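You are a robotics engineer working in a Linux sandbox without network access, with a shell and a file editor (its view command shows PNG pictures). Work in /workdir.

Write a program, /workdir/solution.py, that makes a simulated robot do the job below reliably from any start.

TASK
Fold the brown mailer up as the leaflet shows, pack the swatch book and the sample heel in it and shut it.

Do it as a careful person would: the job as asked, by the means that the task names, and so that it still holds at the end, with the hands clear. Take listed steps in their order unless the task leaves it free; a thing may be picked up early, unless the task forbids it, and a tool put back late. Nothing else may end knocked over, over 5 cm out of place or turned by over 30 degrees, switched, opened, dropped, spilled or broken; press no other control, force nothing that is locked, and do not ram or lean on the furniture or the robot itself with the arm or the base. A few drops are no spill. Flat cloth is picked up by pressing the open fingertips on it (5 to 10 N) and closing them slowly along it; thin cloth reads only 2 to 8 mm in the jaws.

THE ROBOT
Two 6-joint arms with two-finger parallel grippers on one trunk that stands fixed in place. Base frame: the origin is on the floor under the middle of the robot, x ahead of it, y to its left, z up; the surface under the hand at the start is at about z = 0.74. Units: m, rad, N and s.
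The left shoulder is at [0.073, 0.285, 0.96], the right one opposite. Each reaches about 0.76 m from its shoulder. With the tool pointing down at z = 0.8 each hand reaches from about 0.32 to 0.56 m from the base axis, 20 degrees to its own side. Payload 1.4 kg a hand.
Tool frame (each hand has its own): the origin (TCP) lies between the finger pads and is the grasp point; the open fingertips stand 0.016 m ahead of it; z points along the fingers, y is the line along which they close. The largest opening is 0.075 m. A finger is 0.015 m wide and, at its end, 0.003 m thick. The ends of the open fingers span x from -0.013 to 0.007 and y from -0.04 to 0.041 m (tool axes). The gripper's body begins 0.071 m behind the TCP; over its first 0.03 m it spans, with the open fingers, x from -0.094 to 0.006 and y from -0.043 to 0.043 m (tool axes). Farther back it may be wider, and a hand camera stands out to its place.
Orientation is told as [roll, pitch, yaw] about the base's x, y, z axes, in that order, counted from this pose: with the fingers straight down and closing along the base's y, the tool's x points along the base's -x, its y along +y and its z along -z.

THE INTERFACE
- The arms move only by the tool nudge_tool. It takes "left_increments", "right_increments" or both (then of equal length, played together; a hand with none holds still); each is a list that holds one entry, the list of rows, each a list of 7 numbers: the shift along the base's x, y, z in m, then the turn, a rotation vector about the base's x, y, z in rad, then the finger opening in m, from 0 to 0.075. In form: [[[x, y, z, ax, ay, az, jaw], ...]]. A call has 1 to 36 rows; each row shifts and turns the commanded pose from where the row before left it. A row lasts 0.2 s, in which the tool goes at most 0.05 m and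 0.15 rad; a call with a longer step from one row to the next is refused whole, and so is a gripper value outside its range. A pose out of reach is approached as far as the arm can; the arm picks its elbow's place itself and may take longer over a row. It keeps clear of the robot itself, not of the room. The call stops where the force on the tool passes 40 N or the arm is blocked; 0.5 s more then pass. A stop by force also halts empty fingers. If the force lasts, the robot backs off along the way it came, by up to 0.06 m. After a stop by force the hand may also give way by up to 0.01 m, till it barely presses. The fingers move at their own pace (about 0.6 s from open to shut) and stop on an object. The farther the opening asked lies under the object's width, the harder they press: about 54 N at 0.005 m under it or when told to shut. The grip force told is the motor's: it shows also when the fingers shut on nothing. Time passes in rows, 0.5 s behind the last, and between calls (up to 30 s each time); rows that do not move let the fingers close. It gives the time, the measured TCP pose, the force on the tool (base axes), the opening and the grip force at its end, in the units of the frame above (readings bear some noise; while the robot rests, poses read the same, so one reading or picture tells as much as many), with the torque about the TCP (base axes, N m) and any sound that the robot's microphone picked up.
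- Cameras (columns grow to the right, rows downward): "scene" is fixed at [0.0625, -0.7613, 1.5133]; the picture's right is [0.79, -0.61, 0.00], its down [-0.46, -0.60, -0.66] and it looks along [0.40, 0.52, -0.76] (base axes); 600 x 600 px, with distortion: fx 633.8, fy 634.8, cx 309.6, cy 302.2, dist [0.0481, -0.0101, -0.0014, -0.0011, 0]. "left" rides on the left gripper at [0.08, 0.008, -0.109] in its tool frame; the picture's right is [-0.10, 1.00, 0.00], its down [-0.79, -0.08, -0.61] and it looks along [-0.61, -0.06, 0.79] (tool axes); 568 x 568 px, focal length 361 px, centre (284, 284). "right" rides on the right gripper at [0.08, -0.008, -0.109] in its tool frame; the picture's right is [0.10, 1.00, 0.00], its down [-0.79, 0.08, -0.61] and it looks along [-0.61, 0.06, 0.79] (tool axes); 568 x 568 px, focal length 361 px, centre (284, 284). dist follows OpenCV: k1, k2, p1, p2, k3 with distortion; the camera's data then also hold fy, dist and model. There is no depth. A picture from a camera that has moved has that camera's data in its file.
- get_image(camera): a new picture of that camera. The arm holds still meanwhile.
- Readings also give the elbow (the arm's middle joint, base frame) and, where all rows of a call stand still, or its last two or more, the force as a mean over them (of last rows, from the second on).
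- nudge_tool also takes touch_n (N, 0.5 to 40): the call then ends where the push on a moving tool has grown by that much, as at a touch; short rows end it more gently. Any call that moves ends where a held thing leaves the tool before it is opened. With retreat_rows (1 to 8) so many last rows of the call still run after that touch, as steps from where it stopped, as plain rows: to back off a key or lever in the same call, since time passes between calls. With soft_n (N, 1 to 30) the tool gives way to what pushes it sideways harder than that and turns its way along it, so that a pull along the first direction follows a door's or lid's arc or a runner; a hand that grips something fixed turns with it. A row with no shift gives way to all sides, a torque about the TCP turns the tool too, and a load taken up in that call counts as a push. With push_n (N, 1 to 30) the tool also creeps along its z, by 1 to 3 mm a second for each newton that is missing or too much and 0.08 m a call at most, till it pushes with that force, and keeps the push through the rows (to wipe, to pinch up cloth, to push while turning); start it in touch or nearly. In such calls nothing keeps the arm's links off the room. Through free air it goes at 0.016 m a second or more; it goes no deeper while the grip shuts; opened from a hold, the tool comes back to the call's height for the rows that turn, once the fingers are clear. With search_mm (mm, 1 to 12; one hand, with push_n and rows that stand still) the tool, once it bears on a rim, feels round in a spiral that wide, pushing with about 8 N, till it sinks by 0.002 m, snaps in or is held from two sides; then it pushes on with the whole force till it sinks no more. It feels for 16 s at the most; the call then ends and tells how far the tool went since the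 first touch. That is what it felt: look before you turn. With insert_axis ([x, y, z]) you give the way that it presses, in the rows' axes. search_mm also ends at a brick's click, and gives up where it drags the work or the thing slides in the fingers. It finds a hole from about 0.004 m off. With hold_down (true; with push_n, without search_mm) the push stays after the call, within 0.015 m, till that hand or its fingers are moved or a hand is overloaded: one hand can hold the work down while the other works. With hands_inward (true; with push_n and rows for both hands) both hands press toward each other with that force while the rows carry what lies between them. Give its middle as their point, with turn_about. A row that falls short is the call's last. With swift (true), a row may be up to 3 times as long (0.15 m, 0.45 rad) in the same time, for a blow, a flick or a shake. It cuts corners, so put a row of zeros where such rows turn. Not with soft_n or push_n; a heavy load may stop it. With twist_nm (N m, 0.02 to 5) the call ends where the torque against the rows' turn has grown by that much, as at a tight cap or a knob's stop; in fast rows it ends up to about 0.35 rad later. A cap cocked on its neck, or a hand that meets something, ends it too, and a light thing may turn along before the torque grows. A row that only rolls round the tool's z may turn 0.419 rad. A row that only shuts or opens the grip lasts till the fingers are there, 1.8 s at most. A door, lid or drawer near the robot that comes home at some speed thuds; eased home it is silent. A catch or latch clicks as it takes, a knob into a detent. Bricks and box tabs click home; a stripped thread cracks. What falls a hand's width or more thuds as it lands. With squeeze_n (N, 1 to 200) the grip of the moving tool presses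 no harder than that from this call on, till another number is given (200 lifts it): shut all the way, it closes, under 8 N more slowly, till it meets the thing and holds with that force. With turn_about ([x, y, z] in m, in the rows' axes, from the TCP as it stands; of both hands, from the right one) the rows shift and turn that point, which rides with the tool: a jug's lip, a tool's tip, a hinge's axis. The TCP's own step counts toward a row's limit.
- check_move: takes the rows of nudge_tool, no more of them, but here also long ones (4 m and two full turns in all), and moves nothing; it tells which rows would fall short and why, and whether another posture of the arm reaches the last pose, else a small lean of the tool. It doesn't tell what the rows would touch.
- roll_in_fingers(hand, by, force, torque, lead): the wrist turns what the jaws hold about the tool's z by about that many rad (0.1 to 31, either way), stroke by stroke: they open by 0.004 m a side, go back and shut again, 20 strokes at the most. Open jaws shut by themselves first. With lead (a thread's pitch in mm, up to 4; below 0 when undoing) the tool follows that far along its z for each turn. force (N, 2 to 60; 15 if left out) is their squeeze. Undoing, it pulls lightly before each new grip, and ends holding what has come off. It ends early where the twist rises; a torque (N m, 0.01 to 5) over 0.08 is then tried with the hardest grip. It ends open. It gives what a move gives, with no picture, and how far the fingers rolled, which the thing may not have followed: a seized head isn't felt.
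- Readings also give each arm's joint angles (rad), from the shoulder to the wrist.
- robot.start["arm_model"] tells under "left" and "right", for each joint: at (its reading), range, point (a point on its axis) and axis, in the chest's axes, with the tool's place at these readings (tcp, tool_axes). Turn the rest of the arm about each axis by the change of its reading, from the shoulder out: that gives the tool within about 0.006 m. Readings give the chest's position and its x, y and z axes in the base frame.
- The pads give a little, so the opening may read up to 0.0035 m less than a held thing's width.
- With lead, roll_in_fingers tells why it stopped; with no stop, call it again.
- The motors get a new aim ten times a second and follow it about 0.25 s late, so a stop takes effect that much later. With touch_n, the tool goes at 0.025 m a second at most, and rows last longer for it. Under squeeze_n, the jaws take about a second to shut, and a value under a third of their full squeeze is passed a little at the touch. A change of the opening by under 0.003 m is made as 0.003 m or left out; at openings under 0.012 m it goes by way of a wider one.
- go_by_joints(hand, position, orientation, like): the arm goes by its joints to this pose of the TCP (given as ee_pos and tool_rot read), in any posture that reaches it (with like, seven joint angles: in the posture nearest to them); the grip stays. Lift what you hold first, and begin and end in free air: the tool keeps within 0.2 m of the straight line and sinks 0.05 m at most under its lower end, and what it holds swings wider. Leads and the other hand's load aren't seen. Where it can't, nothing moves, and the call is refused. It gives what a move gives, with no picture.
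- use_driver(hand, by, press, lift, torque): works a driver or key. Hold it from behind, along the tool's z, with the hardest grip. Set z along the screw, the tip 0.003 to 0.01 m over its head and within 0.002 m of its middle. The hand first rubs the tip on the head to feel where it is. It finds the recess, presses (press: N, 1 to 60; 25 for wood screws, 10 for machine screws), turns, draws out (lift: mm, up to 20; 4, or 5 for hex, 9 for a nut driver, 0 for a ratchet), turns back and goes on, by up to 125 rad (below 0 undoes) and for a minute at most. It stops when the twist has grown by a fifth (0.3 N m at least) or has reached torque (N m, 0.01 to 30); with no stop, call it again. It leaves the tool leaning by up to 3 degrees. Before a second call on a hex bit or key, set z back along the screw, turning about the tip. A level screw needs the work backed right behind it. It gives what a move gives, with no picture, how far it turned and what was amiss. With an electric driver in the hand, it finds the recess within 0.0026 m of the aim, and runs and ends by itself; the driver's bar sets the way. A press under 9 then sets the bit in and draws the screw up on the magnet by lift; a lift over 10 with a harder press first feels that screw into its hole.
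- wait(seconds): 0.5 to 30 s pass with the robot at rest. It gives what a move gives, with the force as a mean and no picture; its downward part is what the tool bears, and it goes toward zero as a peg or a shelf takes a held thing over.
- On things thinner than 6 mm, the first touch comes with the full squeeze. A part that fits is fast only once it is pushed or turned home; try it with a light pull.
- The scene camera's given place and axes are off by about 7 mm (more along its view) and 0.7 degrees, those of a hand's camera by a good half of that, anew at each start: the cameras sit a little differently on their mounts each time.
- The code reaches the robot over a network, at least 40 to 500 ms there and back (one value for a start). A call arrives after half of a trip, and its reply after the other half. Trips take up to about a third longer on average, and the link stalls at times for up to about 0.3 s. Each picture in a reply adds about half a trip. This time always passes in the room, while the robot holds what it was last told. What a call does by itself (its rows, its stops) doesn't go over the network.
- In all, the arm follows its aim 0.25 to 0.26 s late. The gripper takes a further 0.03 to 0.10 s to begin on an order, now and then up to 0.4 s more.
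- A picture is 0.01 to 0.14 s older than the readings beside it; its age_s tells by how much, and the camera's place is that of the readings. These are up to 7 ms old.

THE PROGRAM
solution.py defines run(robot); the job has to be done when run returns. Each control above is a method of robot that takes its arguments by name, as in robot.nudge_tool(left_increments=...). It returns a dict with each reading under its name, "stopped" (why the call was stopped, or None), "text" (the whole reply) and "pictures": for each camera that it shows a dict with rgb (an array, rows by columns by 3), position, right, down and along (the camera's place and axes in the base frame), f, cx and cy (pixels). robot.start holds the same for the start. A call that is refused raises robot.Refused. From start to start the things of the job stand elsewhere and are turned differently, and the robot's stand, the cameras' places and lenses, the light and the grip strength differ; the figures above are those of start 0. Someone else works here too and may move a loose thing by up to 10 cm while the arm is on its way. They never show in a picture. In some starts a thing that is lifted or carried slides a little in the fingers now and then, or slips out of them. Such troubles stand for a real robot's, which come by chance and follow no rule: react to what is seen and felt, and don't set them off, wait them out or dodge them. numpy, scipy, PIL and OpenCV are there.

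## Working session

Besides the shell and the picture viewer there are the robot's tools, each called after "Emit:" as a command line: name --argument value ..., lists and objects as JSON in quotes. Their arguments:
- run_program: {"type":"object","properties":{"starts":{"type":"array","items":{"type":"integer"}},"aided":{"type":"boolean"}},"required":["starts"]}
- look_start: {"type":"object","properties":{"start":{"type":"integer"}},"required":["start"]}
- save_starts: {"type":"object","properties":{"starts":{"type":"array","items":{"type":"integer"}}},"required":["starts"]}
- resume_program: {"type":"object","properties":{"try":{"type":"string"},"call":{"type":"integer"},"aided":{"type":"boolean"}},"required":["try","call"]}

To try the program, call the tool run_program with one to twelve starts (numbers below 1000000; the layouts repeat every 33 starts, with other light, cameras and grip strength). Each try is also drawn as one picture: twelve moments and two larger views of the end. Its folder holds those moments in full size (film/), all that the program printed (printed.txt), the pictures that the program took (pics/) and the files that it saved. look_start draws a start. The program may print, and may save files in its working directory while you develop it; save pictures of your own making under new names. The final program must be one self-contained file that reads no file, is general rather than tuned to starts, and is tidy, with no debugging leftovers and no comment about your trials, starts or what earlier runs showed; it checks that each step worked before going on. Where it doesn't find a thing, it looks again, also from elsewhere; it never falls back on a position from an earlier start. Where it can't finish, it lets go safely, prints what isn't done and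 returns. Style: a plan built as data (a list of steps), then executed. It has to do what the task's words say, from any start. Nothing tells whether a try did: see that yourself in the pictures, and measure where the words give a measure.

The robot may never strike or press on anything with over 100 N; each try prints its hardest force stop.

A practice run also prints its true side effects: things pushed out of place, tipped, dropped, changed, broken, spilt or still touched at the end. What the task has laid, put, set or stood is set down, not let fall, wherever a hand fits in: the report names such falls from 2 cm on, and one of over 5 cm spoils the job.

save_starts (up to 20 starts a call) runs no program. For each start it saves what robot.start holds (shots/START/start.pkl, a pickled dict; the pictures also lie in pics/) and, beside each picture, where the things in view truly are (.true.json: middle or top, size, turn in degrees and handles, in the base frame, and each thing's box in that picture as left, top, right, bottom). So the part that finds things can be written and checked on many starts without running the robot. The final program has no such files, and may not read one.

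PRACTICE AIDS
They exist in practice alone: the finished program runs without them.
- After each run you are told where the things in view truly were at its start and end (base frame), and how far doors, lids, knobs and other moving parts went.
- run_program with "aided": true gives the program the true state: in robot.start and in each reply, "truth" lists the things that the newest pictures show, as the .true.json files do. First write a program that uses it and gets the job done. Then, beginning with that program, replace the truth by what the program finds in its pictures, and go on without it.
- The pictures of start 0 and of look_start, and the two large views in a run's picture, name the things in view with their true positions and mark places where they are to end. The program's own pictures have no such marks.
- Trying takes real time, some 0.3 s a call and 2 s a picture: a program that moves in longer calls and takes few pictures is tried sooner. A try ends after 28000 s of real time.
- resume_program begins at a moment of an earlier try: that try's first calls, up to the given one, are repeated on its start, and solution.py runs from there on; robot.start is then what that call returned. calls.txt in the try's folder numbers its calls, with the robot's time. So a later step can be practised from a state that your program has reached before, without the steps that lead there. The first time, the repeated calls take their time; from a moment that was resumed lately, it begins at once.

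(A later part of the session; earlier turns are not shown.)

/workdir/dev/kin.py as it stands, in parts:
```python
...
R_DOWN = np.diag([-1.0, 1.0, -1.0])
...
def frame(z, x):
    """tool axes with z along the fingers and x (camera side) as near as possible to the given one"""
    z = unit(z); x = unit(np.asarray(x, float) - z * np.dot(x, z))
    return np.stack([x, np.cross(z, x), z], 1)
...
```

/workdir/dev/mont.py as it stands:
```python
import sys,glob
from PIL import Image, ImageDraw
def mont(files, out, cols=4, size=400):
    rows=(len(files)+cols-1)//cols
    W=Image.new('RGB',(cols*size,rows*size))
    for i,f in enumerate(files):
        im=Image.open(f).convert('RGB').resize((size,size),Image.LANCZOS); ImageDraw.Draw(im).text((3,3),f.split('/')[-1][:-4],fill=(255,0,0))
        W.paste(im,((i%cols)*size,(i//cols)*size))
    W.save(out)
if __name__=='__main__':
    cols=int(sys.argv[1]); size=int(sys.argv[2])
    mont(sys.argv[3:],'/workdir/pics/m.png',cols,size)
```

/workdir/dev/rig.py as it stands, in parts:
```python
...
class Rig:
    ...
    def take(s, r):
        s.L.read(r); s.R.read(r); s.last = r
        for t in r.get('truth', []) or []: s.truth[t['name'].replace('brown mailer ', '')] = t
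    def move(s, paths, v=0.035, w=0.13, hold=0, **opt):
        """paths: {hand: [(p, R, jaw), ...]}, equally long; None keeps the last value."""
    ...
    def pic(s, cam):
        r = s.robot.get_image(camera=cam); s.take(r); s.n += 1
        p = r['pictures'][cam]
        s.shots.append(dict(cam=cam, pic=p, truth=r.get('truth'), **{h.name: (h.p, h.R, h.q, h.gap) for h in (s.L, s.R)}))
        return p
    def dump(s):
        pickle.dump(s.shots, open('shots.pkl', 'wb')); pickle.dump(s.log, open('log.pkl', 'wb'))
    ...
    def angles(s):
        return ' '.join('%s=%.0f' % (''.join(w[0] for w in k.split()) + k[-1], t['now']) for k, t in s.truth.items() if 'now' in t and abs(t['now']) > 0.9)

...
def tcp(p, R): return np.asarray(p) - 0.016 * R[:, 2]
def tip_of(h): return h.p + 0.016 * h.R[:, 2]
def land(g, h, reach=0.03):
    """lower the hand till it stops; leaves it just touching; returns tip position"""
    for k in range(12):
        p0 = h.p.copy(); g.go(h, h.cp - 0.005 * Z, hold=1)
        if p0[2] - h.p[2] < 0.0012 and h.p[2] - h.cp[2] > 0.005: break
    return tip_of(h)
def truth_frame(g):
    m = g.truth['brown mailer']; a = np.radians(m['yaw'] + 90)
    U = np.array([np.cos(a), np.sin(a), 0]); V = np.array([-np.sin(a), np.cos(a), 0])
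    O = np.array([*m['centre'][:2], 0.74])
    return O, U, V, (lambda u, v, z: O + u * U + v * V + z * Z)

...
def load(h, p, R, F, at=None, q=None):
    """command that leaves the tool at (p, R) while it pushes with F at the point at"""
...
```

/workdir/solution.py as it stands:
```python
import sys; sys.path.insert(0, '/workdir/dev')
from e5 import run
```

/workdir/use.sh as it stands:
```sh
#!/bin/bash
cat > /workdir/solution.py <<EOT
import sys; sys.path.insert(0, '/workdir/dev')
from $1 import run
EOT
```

Emit:
run_program --starts '[5]' --aided true

```text
start 5: the program ran to its end; ended at 60 s after 40 calls; force stops 0; side effects: mailer is still touched; picture: runs/015_start5/film.png
truly, at the start (base frame, m): brown mailer middle [0.395, -0.087, 0.741], turned -88.0 degrees; swatch book middle [0.324, 0.266, 0.748], turned 124.0 degrees; brown mailer inside top [0.399, -0.087, 0.743], turned -88.0 degrees; sample heel middle [0.369, -0.461, 0.748], turned 30.0 degrees; brown mailer left front ear middle [0.297, 0.039, 0.741], turned to -0.0 degrees (shut 90.0, open 0.0); brown mailer left wall top middle [0.39, 0.083, 0.741], turned to 0.0 degrees (shut 90.0, open 0.0); brown mailer left outer wall middle [0.391, 0.048, 0.741], turned to 0.0 degrees (shut 90.0, open 0.0); brown mailer left inner wall middle [0.389, 0.117, 0.741], turned to 0.0 degrees (shut 90.0, open 0.0); brown mailer right front ear middle [0.305, -0.218, 0.741], turned to -0.0 degrees (shut 90.0, open 0.0); brown mailer left back ear middle [0.485, 0.045, 0.741], turned to 0.0 degrees (shut 90.0, open 0.0); brown mailer right outer wall middle [0.4, -0.222, 0.741], turned to 0.0 degrees (shut 90.0, open 0.0); brown mailer right wall top middle [0.401, -0.257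, 0.741], turned to 0.0 degrees (shut 90.0, open 0.0); brown mailer right inner wall middle [0.402, -0.291, 0.741], turned to 0.0 degrees (shut 90.0, open 0.0); brown mailer front wall middle [0.3, -0.09, 0.741], turned to 0.0 degrees (shut 90.0, open 0.0); brown mailer right back ear middle [0.494, -0.212, 0.741], turned to 0.0 degrees (shut 90.0, open 0.0); brown mailer back wall middle [0.491, -0.084, 0.741], turned to -0.0 degrees (shut 90.0, open 0.0)
truly, at the end (base frame, m): brown mailer middle [0.395, -0.087, 0.741], turned -88.0 degrees; swatch book middle [0.324, 0.266, 0.748], turned 124.0 degrees; brown mailer inside top [0.399, -0.087, 0.743], turned -88.0 degrees; sample heel middle [0.369, -0.461, 0.748], turned 30.0 degrees; brown mailer left outer wall middle [0.391, 0.048, 0.741], turned to 0.0 degrees (shut 90.0, open 0.0); brown mailer back wall middle [0.491, -0.084, 0.741], turned to 0.0 degrees (shut 90.0, open 0.0); brown mailer front wall middle [0.3, -0.09, 0.741], turned to 0.0 degrees (shut 90.0, open 0.0); brown mailer right inner wall middle [0.402, -0.291, 0.742], turned to 0.1 degrees (shut 90.0, open 0.0); brown mailer left wall top middle [0.39, 0.083, 0.742], turned to -0.0 degrees (shut 90.0, open 0.0); brown mailer left back ear middle [0.485, 0.045, 0.742], turned to 0.0 degrees (shut 90.0, open 0.0); brown mailer left front ear middle [0.297, 0.039, 0.742], turned to 0.0 degrees (shut 90.0, open 0.0); brown mailer right wall top middle [0.401, -0.256, 0.742], turned to -0.1 degrees (shut 90.0, open 0.0); brown mailer left inner wall middle [0.389, 0.117, 0.742], turned to -0.0 degrees (shut 90.0, open 0.0); brown mailer right outer wall middle [0.4, -0.222, 0.742], turned to 0.0 degrees (shut 90.0, open 0.0); brown mailer lid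 middle [0.585, -0.081, 0.741], turned to -0.0 degrees (shut 90.0, open 0.0); brown mailer right front ear middle [0.305, -0.218, 0.742], turned to -0.0 degrees (shut 90.0, open 0.0)
truly, parts that move: brown mailer left front ear turns from 90 (shut) to 0 (open) degrees: -0 at the start, -0 to -0 on the way, 0 at the end; brown mailer left wall top turns from 90 (shut) to 0 (open) degrees: 0 at the start, 0 to 0 on the way, -0 at the end; brown mailer left outer wall turns from 90 (shut) to 0 (open) degrees: 0 at the start, 0 to 0 on the way, 0 at the end; brown mailer left inner wall turns from 90 (shut) to 0 (open) degrees: 0 at the start, 0 to 0 on the way, -0 at the end; brown mailer right front ear turns from 90 (shut) to 0 (open) degrees: -0 at the start, -0 to -0 on the way, -0 at the end; brown mailer left back ear turns from 90 (shut) to 0 (open) degrees: 0 at the start, 0 to 0 on the way, 0 at the end; brown mailer right outer wall turns from 90 (shut) to 0 (open) degrees: 0 at the start, 0 to 7 on the way, 0 at the end; brown mailer right wall top turns from 90 (shut) to 0 (open) degrees: 0 at the start, -0.1 to 6 on the way, -0.1 at the end
y  moved [-0.5  0.3  3. ] edge 2.6  [ 0.7 -3.3 -1. ]
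y  moved [-0.4  0.5  7.6] edge 7.0 rowl=2 rwtp=1 riwl=1 [ 0.7 -3.4 -0.5]
y  moved [-0.4  0.6  7.6] edge 7.0 rowl=2 rwtp=1 riwl=1 [ 0.4 -3.2 -0.5]
y  moved [-0.4  0.6  7.6] edge 7.0 rowl=2 rwtp=1 riwl=1 [ 0.4 -3.1 -0.2]
y  moved [-0.4  1.  12.9] edge 12.2 rowl=3 rwtp=2 riwl=2 [ 0.1 -3.1 -0.5]
y  moved [-0.6  1.6 17.3] edge 16.4 rowl=4 rwtp=3 riwl=3 [ 0.3 -3.3 -0.6]
y  moved [-0.4  3.  22.6] edge 21.8 rowl=5 rwtp=4 riwl=4 [ 1.  -4.2 -0.6]
y  moved [-0.6  4.3 29.1] edge 28.5 rowl=7 rwtp=6 riwl=6 [ 0.2 -3.6 -0.6]
y  moved [-4.3 25.3 38.6] edge -0.0  [ 0.9 -0.2 -0.8]
x  moved [-6.  22.   7.4] edge -0.0  [ 0.5 -0.2 -0.5]
x  moved [-9.  24.3 12.9] edge -0.0  [-0.1  0.3 -0.6]
```

```bash
cd /workdir/dev && cat > e6.py <<'EOF'
from rig import *
def run(robot):
    g = Rig(robot); L, R = g.L, g.R
    O, U, V, B = truth_frame(g)
    RL = frame(-Z * np.cos(0.2) - V * np.sin(0.2), V * 0.5 - U)
    def RR(t): return frame(V * np.sin(t) - Z * np.cos(t), -U)
    def pad(p, t, F=(0, 0, 0)): return load(R, tcp(p, RR(t)) + V * -0.003, RR(t), F)
    u0 = -0.088
    def arc(th, r): th = np.radians(th); return B(u0, -0.099 - r * np.cos(th), r * np.sin(th))
    H = lambda z: tcp(B(u0, 0.04, z), RL)
    g.move({L: [(B(0.03, 0.15, 0.2), R_DOWN), (H(0.05), RL, 0.0)], R: [(B(u0, -0.25, 0.2), RR(0)), (*pad(B(u0, -0.17, 0.05), 0), 0.0)]}, hold=2)
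    g.move({L: [(H(0.003),), load(L, H(0.003), RL, -22 * Z)], R: [pad(B(u0, -0.17, 0.012), 0)]}, v=0.01, hold=3)
    land(g, R); dz = (tip_of(R)[2] - 0.74) * Z
    g.move({R: [pad(B(u0, -0.17, 0) + dz, 0, -0.5 * Z), pad(B(u0, -0.157, 0) + dz, 0, -0.5 * Z + 1.5 * V), pad(B(u0, -0.157, 0) + dz, 0, -0.5 * Z + 7 * V)]}, v=0.003, hold=3)
    def to(*pts, v=0.003):
        g.move({R: [pad(arc(th, r) + dz, t, fr * (V * np.cos(np.radians(th)) - Z * np.sin(np.radians(th))) + ft * (V * np.sin(np.radians(th)) + Z * np.cos(np.radians(th)))) for th, r, t, fr, ft in pts]}, v=v, hold=4); g.pic('right'); print(pts[-1], g.angles(), R.f.round(1), ((R.p - R.cp) * 1000).round(1))
    to((10, 0.058, 0, 7, 1), v=0.0015)
    to((20, 0.058, 0, 7, 1))
    to((35, 0.058, 0, 7, 1))
    to((50, 0.058, 0, 7, 1))
    to((65, 0.058, 0, 7, 1))
    to((55, 0.058, 0, 3, 0), (45, 0.07, 0, 0, 0), (20, 0.08, 0.6, 0, 0), v=0.006)
    to((15, 0.045, 0.8, 0, 0), (40, 0.04, 0.8, 0, 0), (85, 0.04, 0.8, 0, 0), v=0.01)
    to((60, 0.04, 0.8, 0, 0), (20, 0.05, 0.8, 0, 0), v=0.01)
    to((60, 0.04, 0.8, 0, 0), (85, 0.04, 0.8, 0, 0), (120, 0.04, 0.8, 0, 0), v=0.01)
    to((85, 0.04, 0.8, 0, 0), (60, 0.04, 0.8, 0, 0), (20, 0.05, 0.8, 0, 0), v=0.01)
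    to((60, 0.04, 0.8, 0, 0), (85, 0.04, 0.8, 0, 0), (120, 0.04, 0.8, 0, 0), (150, 0.04, 0.6, 0, 0), v=0.01)
    to((120, 0.04, 0.8, 0, 0), (85, 0.04, 0.8, 0, 0), (60, 0.04, 0.8, 0, 0), (20, 0.05, 0.8, 0, 0), v=0.01)
    g.take(robot.wait(seconds=30)); g.pic('right'); print(g.angles())
    g.dump()
EOF
/workdir/use.sh e6
```

```text
(no output)
```

Emit:
run_program --starts '[5]' --aided true

```text
start 5: the program ran to its end; ended at 86 s after 33 calls; force stops 0; side effects: mailer front is still touched; picture: runs/016_start5/film.png
truly, at the start (base frame, m): brown mailer middle [0.395, -0.087, 0.741], turned -88.0 degrees; swatch book middle [0.324, 0.266, 0.748], turned 124.0 degrees; brown mailer inside top [0.399, -0.087, 0.743], turned -88.0 degrees; sample heel middle [0.369, -0.461, 0.748], turned 30.0 degrees; brown mailer left front ear middle [0.297, 0.039, 0.741], turned to -0.0 degrees (shut 90.0, open 0.0); brown mailer left wall top middle [0.39, 0.083, 0.741], turned to 0.0 degrees (shut 90.0, open 0.0); brown mailer left outer wall middle [0.391, 0.048, 0.741], turned to 0.0 degrees (shut 90.0, open 0.0); brown mailer left inner wall middle [0.389, 0.117, 0.741], turned to 0.0 degrees (shut 90.0, open 0.0); brown mailer right front ear middle [0.305, -0.218, 0.741], turned to -0.0 degrees (shut 90.0, open 0.0); brown mailer left back ear middle [0.485, 0.045, 0.741], turned to 0.0 degrees (shut 90.0, open 0.0); brown mailer right outer wall middle [0.4, -0.222, 0.741], turned to 0.0 degrees (shut 90.0, open 0.0); brown mailer right wall top middle [0.401, -0.257, 0.741], turned to 0.0 degrees (shut 90.0, open 0.0); brown mailer right inner wall middle [0.402, -0.291, 0.741], turned to 0.0 degrees (shut 90.0, open 0.0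); brown mailer front wall middle [0.3, -0.09, 0.741], turned to 0.0 degrees (shut 90.0, open 0.0); brown mailer right back ear middle [0.494, -0.212, 0.741], turned to 0.0 degrees (shut 90.0, open 0.0); brown mailer back wall middle [0.491, -0.084, 0.741], turned to -0.0 degrees (shut 90.0, open 0.0)
truly, at the end (base frame, m): brown mailer middle [0.395, -0.087, 0.742], turned -88.0 degrees; swatch book middle [0.324, 0.266, 0.748], turned 124.0 degrees; brown mailer inside top [0.399, -0.087, 0.743], turned -88.0 degrees; brown mailer right front ear middle [0.304, -0.194, 0.77], turned to 81.2 degrees (shut 90.0, open 0.0); brown mailer front wall middle [0.3, -0.09, 0.741], turned to 0.0 degrees (shut 90.0, open 0.0); brown mailer left front ear middle [0.297, 0.039, 0.742], turned to 0.0 degrees (shut 90.0, open 0.0); brown mailer right wall top middle [0.401, -0.256, 0.742], turned to -0.0 degrees (shut 90.0, open 0.0); brown mailer right outer wall middle [0.4, -0.222, 0.742], turned to -0.0 degrees (shut 90.0, open 0.0); brown mailer right inner wall middle [0.402, -0.291, 0.742], turned to -0.0 degrees (shut 90.0, open 0.0); brown mailer left outer wall middle [0.391, 0.048, 0.742], turned to 0.0 degrees (shut 90.0, open 0.0); brown mailer left wall top middle [0.39, 0.083, 0.742], turned to -0.0 degrees (shut 90.0, open 0.0); brown mailer left inner wall middle [0.389, 0.117, 0.742], turned to -0.0 degrees (shut 90.0, open 0.0); brown mailer right back ear middle [0.494, -0.212, 0.742], turned to -0.0 degrees (shut 90.0, open 0.0); brown mailer back wall middle [0.491, -0.084, 0.742], turned to -0.0 degrees (shut 90.0, open 0.0); brown mailer left back ear middle [0.485, 0.045, 0.742], turned to -0.0 degrees (shut 90.0, open 0.0); brown mailer lid middle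 [0.585, -0.081, 0.742], turned to 0.0 degrees (shut 90.0, open 0.0)
truly, parts that move: brown mailer left front ear turns from 90 (shut) to 0 (open) degrees: -0 at the start, -0 to -0 on the way, 0 at the end; brown mailer left wall top turns from 90 (shut) to 0 (open) degrees: 0 at the start, 0 to 0 on the way, -0 at the end; brown mailer left outer wall turns from 90 (shut) to 0 (open) degrees: 0 at the start, 0 to 0 on the way, 0 at the end; brown mailer left inner wall turns from 90 (shut) to 0 (open) degrees: 0 at the start, 0 to 0 on the way, -0 at the end; brown mailer right front ear turns from 90 (shut) to 0 (open) degrees: -0 at the start, -0 to 152.2 on the way, 81.2 at the end; brown mailer left back ear turns from 90 (shut) to 0 (open) degrees: 0 at the start, 0 to 0 on the way, -0 at the end; brown mailer right outer wall turns from 90 (shut) to 0 (open) degrees: 0 at the start, 0 to 0 on the way, -0 at the end; brown mailer right wall top turns from 90 (shut) to 0 (open) degrees: 0 at the start, 0 to 0 on the way, -0 at the end
(10, 0.058, 0, 7, 1) rfer=7 [ 0.1 -4.5 -0.5] [ -2.2 -23.8  -3.8]
(20, 0.058, 0, 7, 1) rfer=16 [ 0.7 -5.5 -0.1] [ -1.8 -23.4  -3.2]
(35, 0.058, 0, 7, 1) rfer=28 [ 0.5 -4.5  0.6] [ -1.5 -22.9  -2.4]
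(50, 0.058, 0, 7, 1) rfer=42 [ 0.6 -4.8  2.3] [ -1.  -20.8  -0.8]
(65, 0.058, 0, 7, 1) rfer=53 [ 1.  -4.3  3.2] [ -0.4 -18.8   1.3]
(20, 0.08, 0.6, 0, 0) rfer=25 [-0.5  0.5  0.4] [ 0.1  1.  -0.5]
(85, 0.04, 0.8, 0, 0) rfer=77 [ 1.  -1.3 -1.1] [ 0.8 -4.4 -4.1]
(20, 0.05, 0.8, 0, 0) rfer=39 [-0.7  0.6  0.6] [0.4 1.2 1. ]
(120, 0.04, 0.8, 0, 0) rfer=118 [ 0.8 -1.6 -0. ] [ 1.4 -3.5 -3.2]
(20, 0.05, 0.8, 0, 0) rfer=62 [-1.   0.6  0.5] [-0.6  2.2  0.8]
(150, 0.04, 0.6, 0, 0) rfer=152 [ 0.8 -1.   0.2] [ 2.  -1.4  0.6]
(20, 0.05, 0.8, 0, 0) rfer=81 [-0.4  0.4  0.4] [-0.6  2.   1.2]
rfer=81
```

```bash
cd /workdir; ls; ls dev runs; cat dev/kin.py dev/rig.py dev/e6.py
```

```text
dev
last.sh
pics
runs
shots
solution.py
start0
use.sh
dev:
__pycache__
e1.py
e2.py
e3.py
e4.py
e5.py
e6.py
kin.py
mont.py
rect.py
rig.py
t1.py
t2.py
t3.py
t4.py

runs:
003_start0
004_start0
005_start0
006_start0
007_start0
008_start0
009_start5
010_start5
011_start5
012_start5
013_start5
014_start5
015_start5
016_start5
import numpy as np
from scipy.spatial.transform import Rotation as Rot

R_DOWN = np.diag([-1.0, 1.0, -1.0])
def rot(v):
    return Rot.from_rotvec(np.asarray(v, float)).as_matrix()
def rotvec(R):
    return Rot.from_matrix(R).as_rotvec()
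def from_rpy(rpy):
    return Rot.from_euler('xyz', rpy).as_matrix() @ R_DOWN
def to_rpy(R):
    return Rot.from_matrix(R @ R_DOWN).as_euler('xyz')
def unit(v):
    v = np.asarray(v, float); return v / np.linalg.norm(v)
def frame(z, x):
    """tool axes with z along the fingers and x (camera side) as near as possible to the given one"""
    z = unit(z); x = unit(np.asarray(x, float) - z * np.dot(x, z))
    return np.stack([x, np.cross(z, x), z], 1)
def axis_rot(a, t):
    K = np.array([[0, -a[2], a[1]], [a[2], 0, -a[0]], [-a[1], a[0], 0]])
    return np.eye(3) + np.sin(t) * K + (1 - np.cos(t)) * (K @ K)

class Chain:
    USED = [0, 1, 3, 4, 5, 6]
    def __init__(s, m, chest=(0, 0, 0.96)):
        u = s.USED
        s.q0 = np.array(m['at'])[u]; s.lim = np.array(m['range'])[u]
        s.pt = np.array(m['point'])[u] + chest
        s.ax = np.array([unit(m['axis'][i]) for i in u])
        s.p0 = np.array(m['tcp']) + chest
        U, _, V = np.linalg.svd(np.array(m['tool_axes']).T); s.R0 = U @ V
    def fk(s, q, full=False):
        R = np.eye(3); t = np.zeros(3); P = []; A = []
        for i in range(6):
            P.append(R @ s.pt[i] + t); A.append(R @ s.ax[i])
            Ri = axis_rot(s.ax[i], q[i] - s.q0[i])
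            t = t + R @ (s.pt[i] - Ri @ s.pt[i]); R = R @ Ri
        p = R @ s.p0 + t; Rt = R @ s.R0
        return (p, Rt, np.array(P), np.array(A)) if full else (p, Rt)
    def jac(s, q):
        p, R, P, A = s.fk(q, True)
        return p, R, np.vstack([np.cross(A, p - P).T, A.T])
    def ik(s, p, R, q, n=60):
        q = np.array(q, float)
        for _ in range(n):
            pc, Rc, J = s.jac(q)
            e = np.r_[p - pc, rotvec(R @ Rc.T)]
            W = np.array([1, 1, 1, .2, .2, .2]); e = e * W; J = J * W[:, None]
            err = np.linalg.norm(e)
            if err < 1e-5: break
            dq = np.linalg.solve(J.T @ J + 1e-5 * np.eye(6), J.T @ e)
            dq *= min(1, 0.4 / np.abs(dq).max())
            q = np.clip(q + dq, s.lim[:, 0], s.lim[:, 1])
        return q, err
    def margin(s, q):
        return np.minimum(q - s.lim[:, 0], s.lim[:, 1] - q).min()
import numpy as np, json, pickle
from kin import *
np.set_printoptions(precision=4, suppress=True, linewidth=200)

class Hand:
    def __init__(s, name, start, model):
        s.name = name; s.side = 1 if name == 'left' else -1
        s.chain = Chain(model, np.array([0, 0, 0.96]))
        s.read(start); s.sync(); s.jaw = min(0.075, round(s.gap + 0.0004, 3))
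    def read(s, r):
        n = s.name
        if n + '_ee_pos' not in r: return
        s.p = np.array(r[n + '_ee_pos']); s.R = from_rpy(r[n + '_tool_rot'])
        s.q = np.array(r[n + '_joint angles'])[Chain.USED]
        s.f = np.array(r.get(n + '_mean force', r[n + '_force'])); s.gap = r[n + '_finger_gap']; s.grip = r[n + '_finger_force']
    def sync(s):
        s.cp, s.cR = s.p.copy(), s.R.copy()

class Rig:
    def __init__(s, robot):
        s.robot = robot; st = robot.start
        model = st.get('arm_model') or pickle.load(open('/workdir/shots/0/start.pkl', 'rb'))['arm_model']
        if 'left_ee_pos' not in st: st = robot.wait(seconds=0.5)
        s.L = Hand('left', st, model['left']); s.R = Hand('right', st, model['right'])
        s.truth = {}; s.take(st); s.n = 0; s.shots = []; s.log = []
    def take(s, r):
        s.L.read(r); s.R.read(r); s.last = r
        for t in r.get('truth', []) or []: s.truth[t['name'].replace('brown mailer ', '')] = t
    def move(s, paths, v=0.035, w=0.13, hold=0, **opt):
        """paths: {hand: [(p, R, jaw), ...]}, equally long; None keeps the last value."""
        hands = list(paths); n = max(len(paths[h]) for h in hands)
        cur = {h: (h.cp, h.cR, h.jaw) for h in hands}; rows = {h: [] for h in hands}; poses = {h: [] for h in hands}
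        for i in range(n):
            tgt = {}
            for h in hands:
                t = paths[h][min(i, len(paths[h]) - 1)]; t = tuple(t) + (None,) * (3 - len(t))
                tgt[h] = tuple(c if x is None else x for x, c in zip(t, cur[h]))
            d = {h: (np.array(tgt[h][0]) - cur[h][0], rotvec(tgt[h][1] @ cur[h][1].T)) for h in hands}
            k = max(1, *[int(np.ceil(max(np.linalg.norm(d[h][0]) / v, np.linalg.norm(d[h][1]) / w))) for h in hands])
            for h in hands:
                for j in range(1, k + 1):
                    jaw = cur[h][2] + (tgt[h][2] - cur[h][2]) * j / k
                    rows[h].append([*(d[h][0] / k), *(d[h][1] / k), float(np.clip(jaw, 0, 0.075))])
                    poses[h].append((cur[h][0] + d[h][0] * j / k, rot(d[h][1] * j / k) @ cur[h][1], jaw))
                cur[h] = (np.array(tgt[h][0], float), tgt[h][1], tgt[h][2])
        for h in hands:
            rows[h] += [[0] * 6 + [rows[h][-1][6]]] * hold; poses[h] += [poses[h][-1]] * hold
        N = len(rows[hands[0]])
        for a in range(0, N, 36):
            r = s.robot.nudge_tool(**{h.name + '_increments': [[[float(x) for x in row] for row in rows[h][a:a + 36]]] for h in hands}, **opt)
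            s.take(r); s.n += 1
            for h in hands: h.cp, h.cR, h.jaw = poses[h][min(N, a + 36) - 1]
            s.log += [(h.name, h.cp, h.cR, h.p, h.R, h.q, h.f, np.array(r[h.name + '_wrist_torque']), hold) for h in hands]
            if r['stopped']:
                print('   stopped:', r['stopped'])
                for h in hands: h.sync()
                return r
            extra = [k for k in r if not (k in ('stopped', 'text', 'clock', 'truth', 'pictures') or k.startswith(('left_', 'right_', 'chest')) or 'joints allow' in k)]
            for k in extra: print('   note:', k, r[k])
        return r
    def go(s, h, p=None, R=None, jaw=None, **k):
        return s.move({h: [(p, R, jaw)]}, **k)
    def joints(s, h, p, R, like=None):
        kw = {} if like is None else dict(like=[like[0], like[1], 0, *like[2:]])
        r = s.robot.go_by_joints(hand=h.name, position=[float(x) for x in p], orientation=[float(x) for x in to_rpy(R)], **kw)
        s.take(r); s.n += 1; h.cp, h.cR = np.array(p, float), R
        if r['stopped']: print('   stopped:', r['stopped']); h.sync()
        return r
    def pic(s, cam):
        r = s.robot.get_image(camera=cam); s.take(r); s.n += 1
        p = r['pictures'][cam]
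        s.shots.append(dict(cam=cam, pic=p, truth=r.get('truth'), **{h.name: (h.p, h.R, h.q, h.gap) for h in (s.L, s.R)}))
        return p
    def dump(s):
        pickle.dump(s.shots, open('shots.pkl', 'wb')); pickle.dump(s.log, open('log.pkl', 'wb'))
    def say(s, tag, *hands):
        print(tag, *['| %s p %s err %s rot %.1f f %s gap %.4f' % (h.name[0], h.p, ((h.p - h.cp) * 1000).round(1), np.degrees(np.linalg.norm(rotvec(h.R @ h.cR.T))), h.f.round(1), h.gap) for h in hands])
    def angles(s):
        return ' '.join('%s=%.0f' % (''.join(w[0] for w in k.split()) + k[-1], t['now']) for k, t in s.truth.items() if 'now' in t and abs(t['now']) > 0.9)

CAM_P = np.array([0.08, 0, -0.109]); CAM_Z = unit([-0.61, 0, 0.79])
def look_pose(eye, at, up):
    """TCP pose that puts the hand camera at eye, looking at a point; up = where the tool's x side goes"""
    z = unit(np.array(at, float) - eye); C = frame(z, up); Ct = frame(CAM_Z, [1, 0, 0])
    R = C @ Ct.T
    return np.array(eye) - R @ CAM_P, R

Z = np.array([0, 0, 1.0])
def tcp(p, R): return np.asarray(p) - 0.016 * R[:, 2]
def tip_of(h): return h.p + 0.016 * h.R[:, 2]
def land(g, h, reach=0.03):
    """lower the hand till it stops; leaves it just touching; returns tip position"""
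    for k in range(12):
        p0 = h.p.copy(); g.go(h, h.cp - 0.005 * Z, hold=1)
        if p0[2] - h.p[2] < 0.0012 and h.p[2] - h.cp[2] > 0.005: break
    return tip_of(h)
def truth_frame(g):
    m = g.truth['brown mailer']; a = np.radians(m['yaw'] + 90)
    U = np.array([np.cos(a), np.sin(a), 0]); V = np.array([-np.sin(a), np.cos(a), 0])
    O = np.array([*m['centre'][:2], 0.74])
    return O, U, V, (lambda u, v, z: O + u * U + v * V + z * Z)

KJ = np.array([80, 75, 80, 11, 11, 10.0])
def load(h, p, R, F, at=None, q=None):
    """command that leaves the tool at (p, R) while it pushes with F at the point at"""
    q, e = h.chain.ik(p, R, h.q if q is None else q)
    if e > 1e-3: print('   IK', h.name, p, round(e, 4), q)
    F = np.asarray(F, float)
    if not F.any(): return p, R
    pm, Rm, J = h.chain.jac(q)
    at = p + 0.016 * R[:, 2] if at is None else at
    p2, R2 = h.chain.fk(q + J.T @ np.r_[F, np.cross(at - p, F)] / KJ)
    return p + p2 - pm, R2 @ Rm.T @ R
from rig import *
def run(robot):
    g = Rig(robot); L, R = g.L, g.R
    O, U, V, B = truth_frame(g)
    RL = frame(-Z * np.cos(0.2) - V * np.sin(0.2), V * 0.5 - U)
    def RR(t): return frame(V * np.sin(t) - Z * np.cos(t), -U)
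    def pad(p, t, F=(0, 0, 0)): return load(R, tcp(p, RR(t)) + V * -0.003, RR(t), F)
    u0 = -0.088
    def arc(th, r): th = np.radians(th); return B(u0, -0.099 - r * np.cos(th), r * np.sin(th))
    H = lambda z: tcp(B(u0, 0.04, z), RL)
    g.move({L: [(B(0.03, 0.15, 0.2), R_DOWN), (H(0.05), RL, 0.0)], R: [(B(u0, -0.25, 0.2), RR(0)), (*pad(B(u0, -0.17, 0.05), 0), 0.0)]}, hold=2)
    g.move({L: [(H(0.003),), load(L, H(0.003), RL, -22 * Z)], R: [pad(B(u0, -0.17, 0.012), 0)]}, v=0.01, hold=3)
    land(g, R); dz = (tip_of(R)[2] - 0.74) * Z
    g.move({R: [pad(B(u0, -0.17, 0) + dz, 0, -0.5 * Z), pad(B(u0, -0.157, 0) + dz, 0, -0.5 * Z + 1.5 * V), pad(B(u0, -0.157, 0) + dz, 0, -0.5 * Z + 7 * V)]}, v=0.003, hold=3)
    def to(*pts, v=0.003):
        g.move({R: [pad(arc(th, r) + dz, t, fr * (V * np.cos(np.radians(th)) - Z * np.sin(np.radians(th))) + ft * (V * np.sin(np.radians(th)) + Z * np.cos(np.radians(th)))) for th, r, t, fr, ft in pts]}, v=v, hold=4); g.pic('right'); print(pts[-1], g.angles(), R.f.round(1), ((R.p - R.cp) * 1000).round(1))
    to((10, 0.058, 0, 7, 1), v=0.0015)
    to((20, 0.058, 0, 7, 1))
    to((35, 0.058, 0, 7, 1))
    to((50, 0.058, 0, 7, 1))
    to((65, 0.058, 0, 7, 1))
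    to((55, 0.058, 0, 3, 0), (45, 0.07, 0, 0, 0), (20, 0.08, 0.6, 0, 0), v=0.006)
    to((15, 0.045, 0.8, 0, 0), (40, 0.04, 0.8, 0, 0), (85, 0.04, 0.8, 0, 0), v=0.01)
    to((60, 0.04, 0.8, 0, 0), (20, 0.05, 0.8, 0, 0), v=0.01)
    to((60, 0.04, 0.8, 0, 0), (85, 0.04, 0.8, 0, 0), (120, 0.04, 0.8, 0, 0), v=0.01)
    to((85, 0.04, 0.8, 0, 0), (60, 0.04, 0.8, 0, 0), (20, 0.05, 0.8, 0, 0), v=0.01)
    to((60, 0.04, 0.8, 0, 0), (85, 0.04, 0.8, 0, 0), (120, 0.04, 0.8, 0, 0), (150, 0.04, 0.6, 0, 0), v=0.01)
    to((120, 0.04, 0.8, 0, 0), (85, 0.04, 0.8, 0, 0), (60, 0.04, 0.8, 0, 0), (20, 0.05, 0.8, 0, 0), v=0.01)
    g.take(robot.wait(seconds=30)); g.pic('right'); print(g.angles())
    g.dump()
```

View /workdir/start0/pics/000_scene.png

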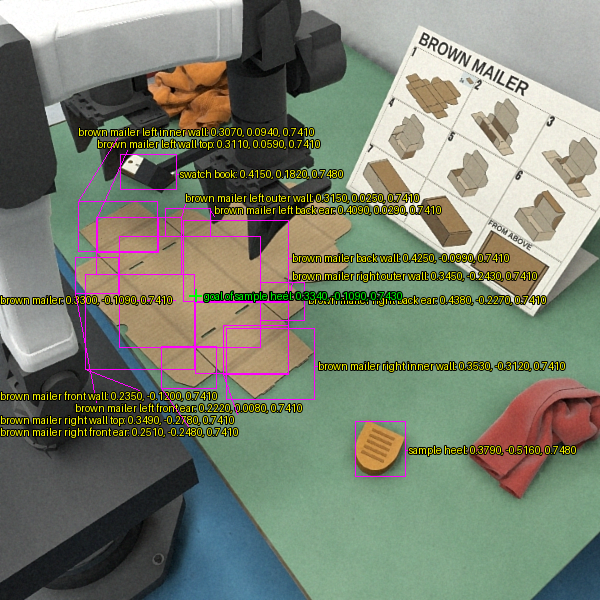

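```bash
cd /workdir; cat dev/rect.py; cat last.sh use.sh; ls pics runs/004_start0 runs/004_start0/pics; cat start0/pics/000_scene.true.json 2>/dev/null | head -c 3000; ls start0/pics; python3 -c "
import json
for t in json.load(open('shots/5/pics/000_scene.true.json')): print(t)
" | head -40
```

```text
from rig import *
import cv2
def project(pic, P):
    d = np.asarray(P, float) - pic['position']
    x = d @ pic['right']; y = d @ pic['down']; z = d @ pic['along']
    x = x / z; y = y / z
    if 'dist' in pic:
        k1, k2, p1, p2, k3 = pic['dist']; r2 = x * x + y * y; k = 1 + r2 * (k1 + r2 * (k2 + r2 * k3))
        x, y = x * k + 2 * p1 * x * y + p2 * (r2 + 2 * x * x), y * k + p1 * (r2 + 2 * y * y) + 2 * p2 * x * y
    return np.stack([pic['cx'] + pic['f'] * x, pic['cy'] + pic.get('fy', pic['f']) * y], -1)
def rectify(pic, o, a, b, ra, rb, res=0.0004, grid=0.01, gamma=1.0):
    A = np.arange(ra[0], ra[1], res); B = np.arange(rb[0], rb[1], res)
    P = o + A[None, :, None] * a + B[:, None, None] * b
    uv = project(pic, P).astype(np.float32) - 0.5
    im = cv2.remap(pic['rgb'], uv[..., 0], uv[..., 1], cv2.INTER_CUBIC)
    im = (255 * (im / 255.0) ** gamma).astype(np.uint8)
    if grid:
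        ov = im.copy()
        for k in range(int(np.ceil(ra[0] / grid)), int(ra[1] / grid) + 1):
            x = int(round((k * grid - ra[0]) / res)); cv2.line(ov, (x, 0), (x, len(B)), (255, 0, 0) if k % 5 == 0 else (0, 0, 255), 1)
            if k % 2 == 0: cv2.putText(ov, str(round(k * grid * 1000)), (x + 1, 10), 0, 0.35, (0, 0, 0))
        for k in range(int(np.ceil(rb[0] / grid)), int(rb[1] / grid) + 1):
            y = int(round((k * grid - rb[0]) / res)); cv2.line(ov, (0, y), (len(A), y), (255, 0, 0) if k % 5 == 0 else (0, 0, 255), 1)
            if k % 2 == 0: cv2.putText(ov, str(round(k * grid * 1000)), (1, y - 1), 0, 0.35, (0, 0, 0))
        im = cv2.addWeighted(im, 0.55, ov, 0.45, 0)
    return im
def save(name, im): cv2.imwrite('/workdir/pics/' + name, im[..., ::-1])
#!/bin/bash
# montage of the pictures of the newest run: cols size [skip]
cd /workdir; d=$(ls -d runs/* | tail -1); python3 dev/mont.py ${1:-4} ${2:-400} $(ls $d/pics/*.png | tail -n +${3:-4})
#!/bin/bash
cat > /workdir/solution.py <<EOT
import sys; sys.path.insert(0, '/workdir/dev')
from $1 import run
EOT
pics:
all0.png
all1.png
leaf.png
m.png

runs/004_start0:
calls.txt
film
film.png
pics
printed.txt
shots.pkl
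solution.py

runs/004_start0/pics:
000_left.json
000_left.png
000_right.json
000_right.png
000_scene.json
000_scene.png
002_scene.json
002_scene.png
004_right.json
004_right.png
007_right.json
007_right.png
009_right.json
009_right.png
014_left.json
014_left.png
015_right.json
015_right.png
018_left.json
018_left.png
019_right.json
019_right.png
021_left.json
021_left.png
024_left.json
024_left.png
026_left.json
026_left.png
029_left.json
029_left.png
031_left.json
031_left.png
034_left.json
034_left.png
000_left.json
000_left.png
000_right.json
000_right.png
000_scene.json
000_scene.png
time_s
things
```

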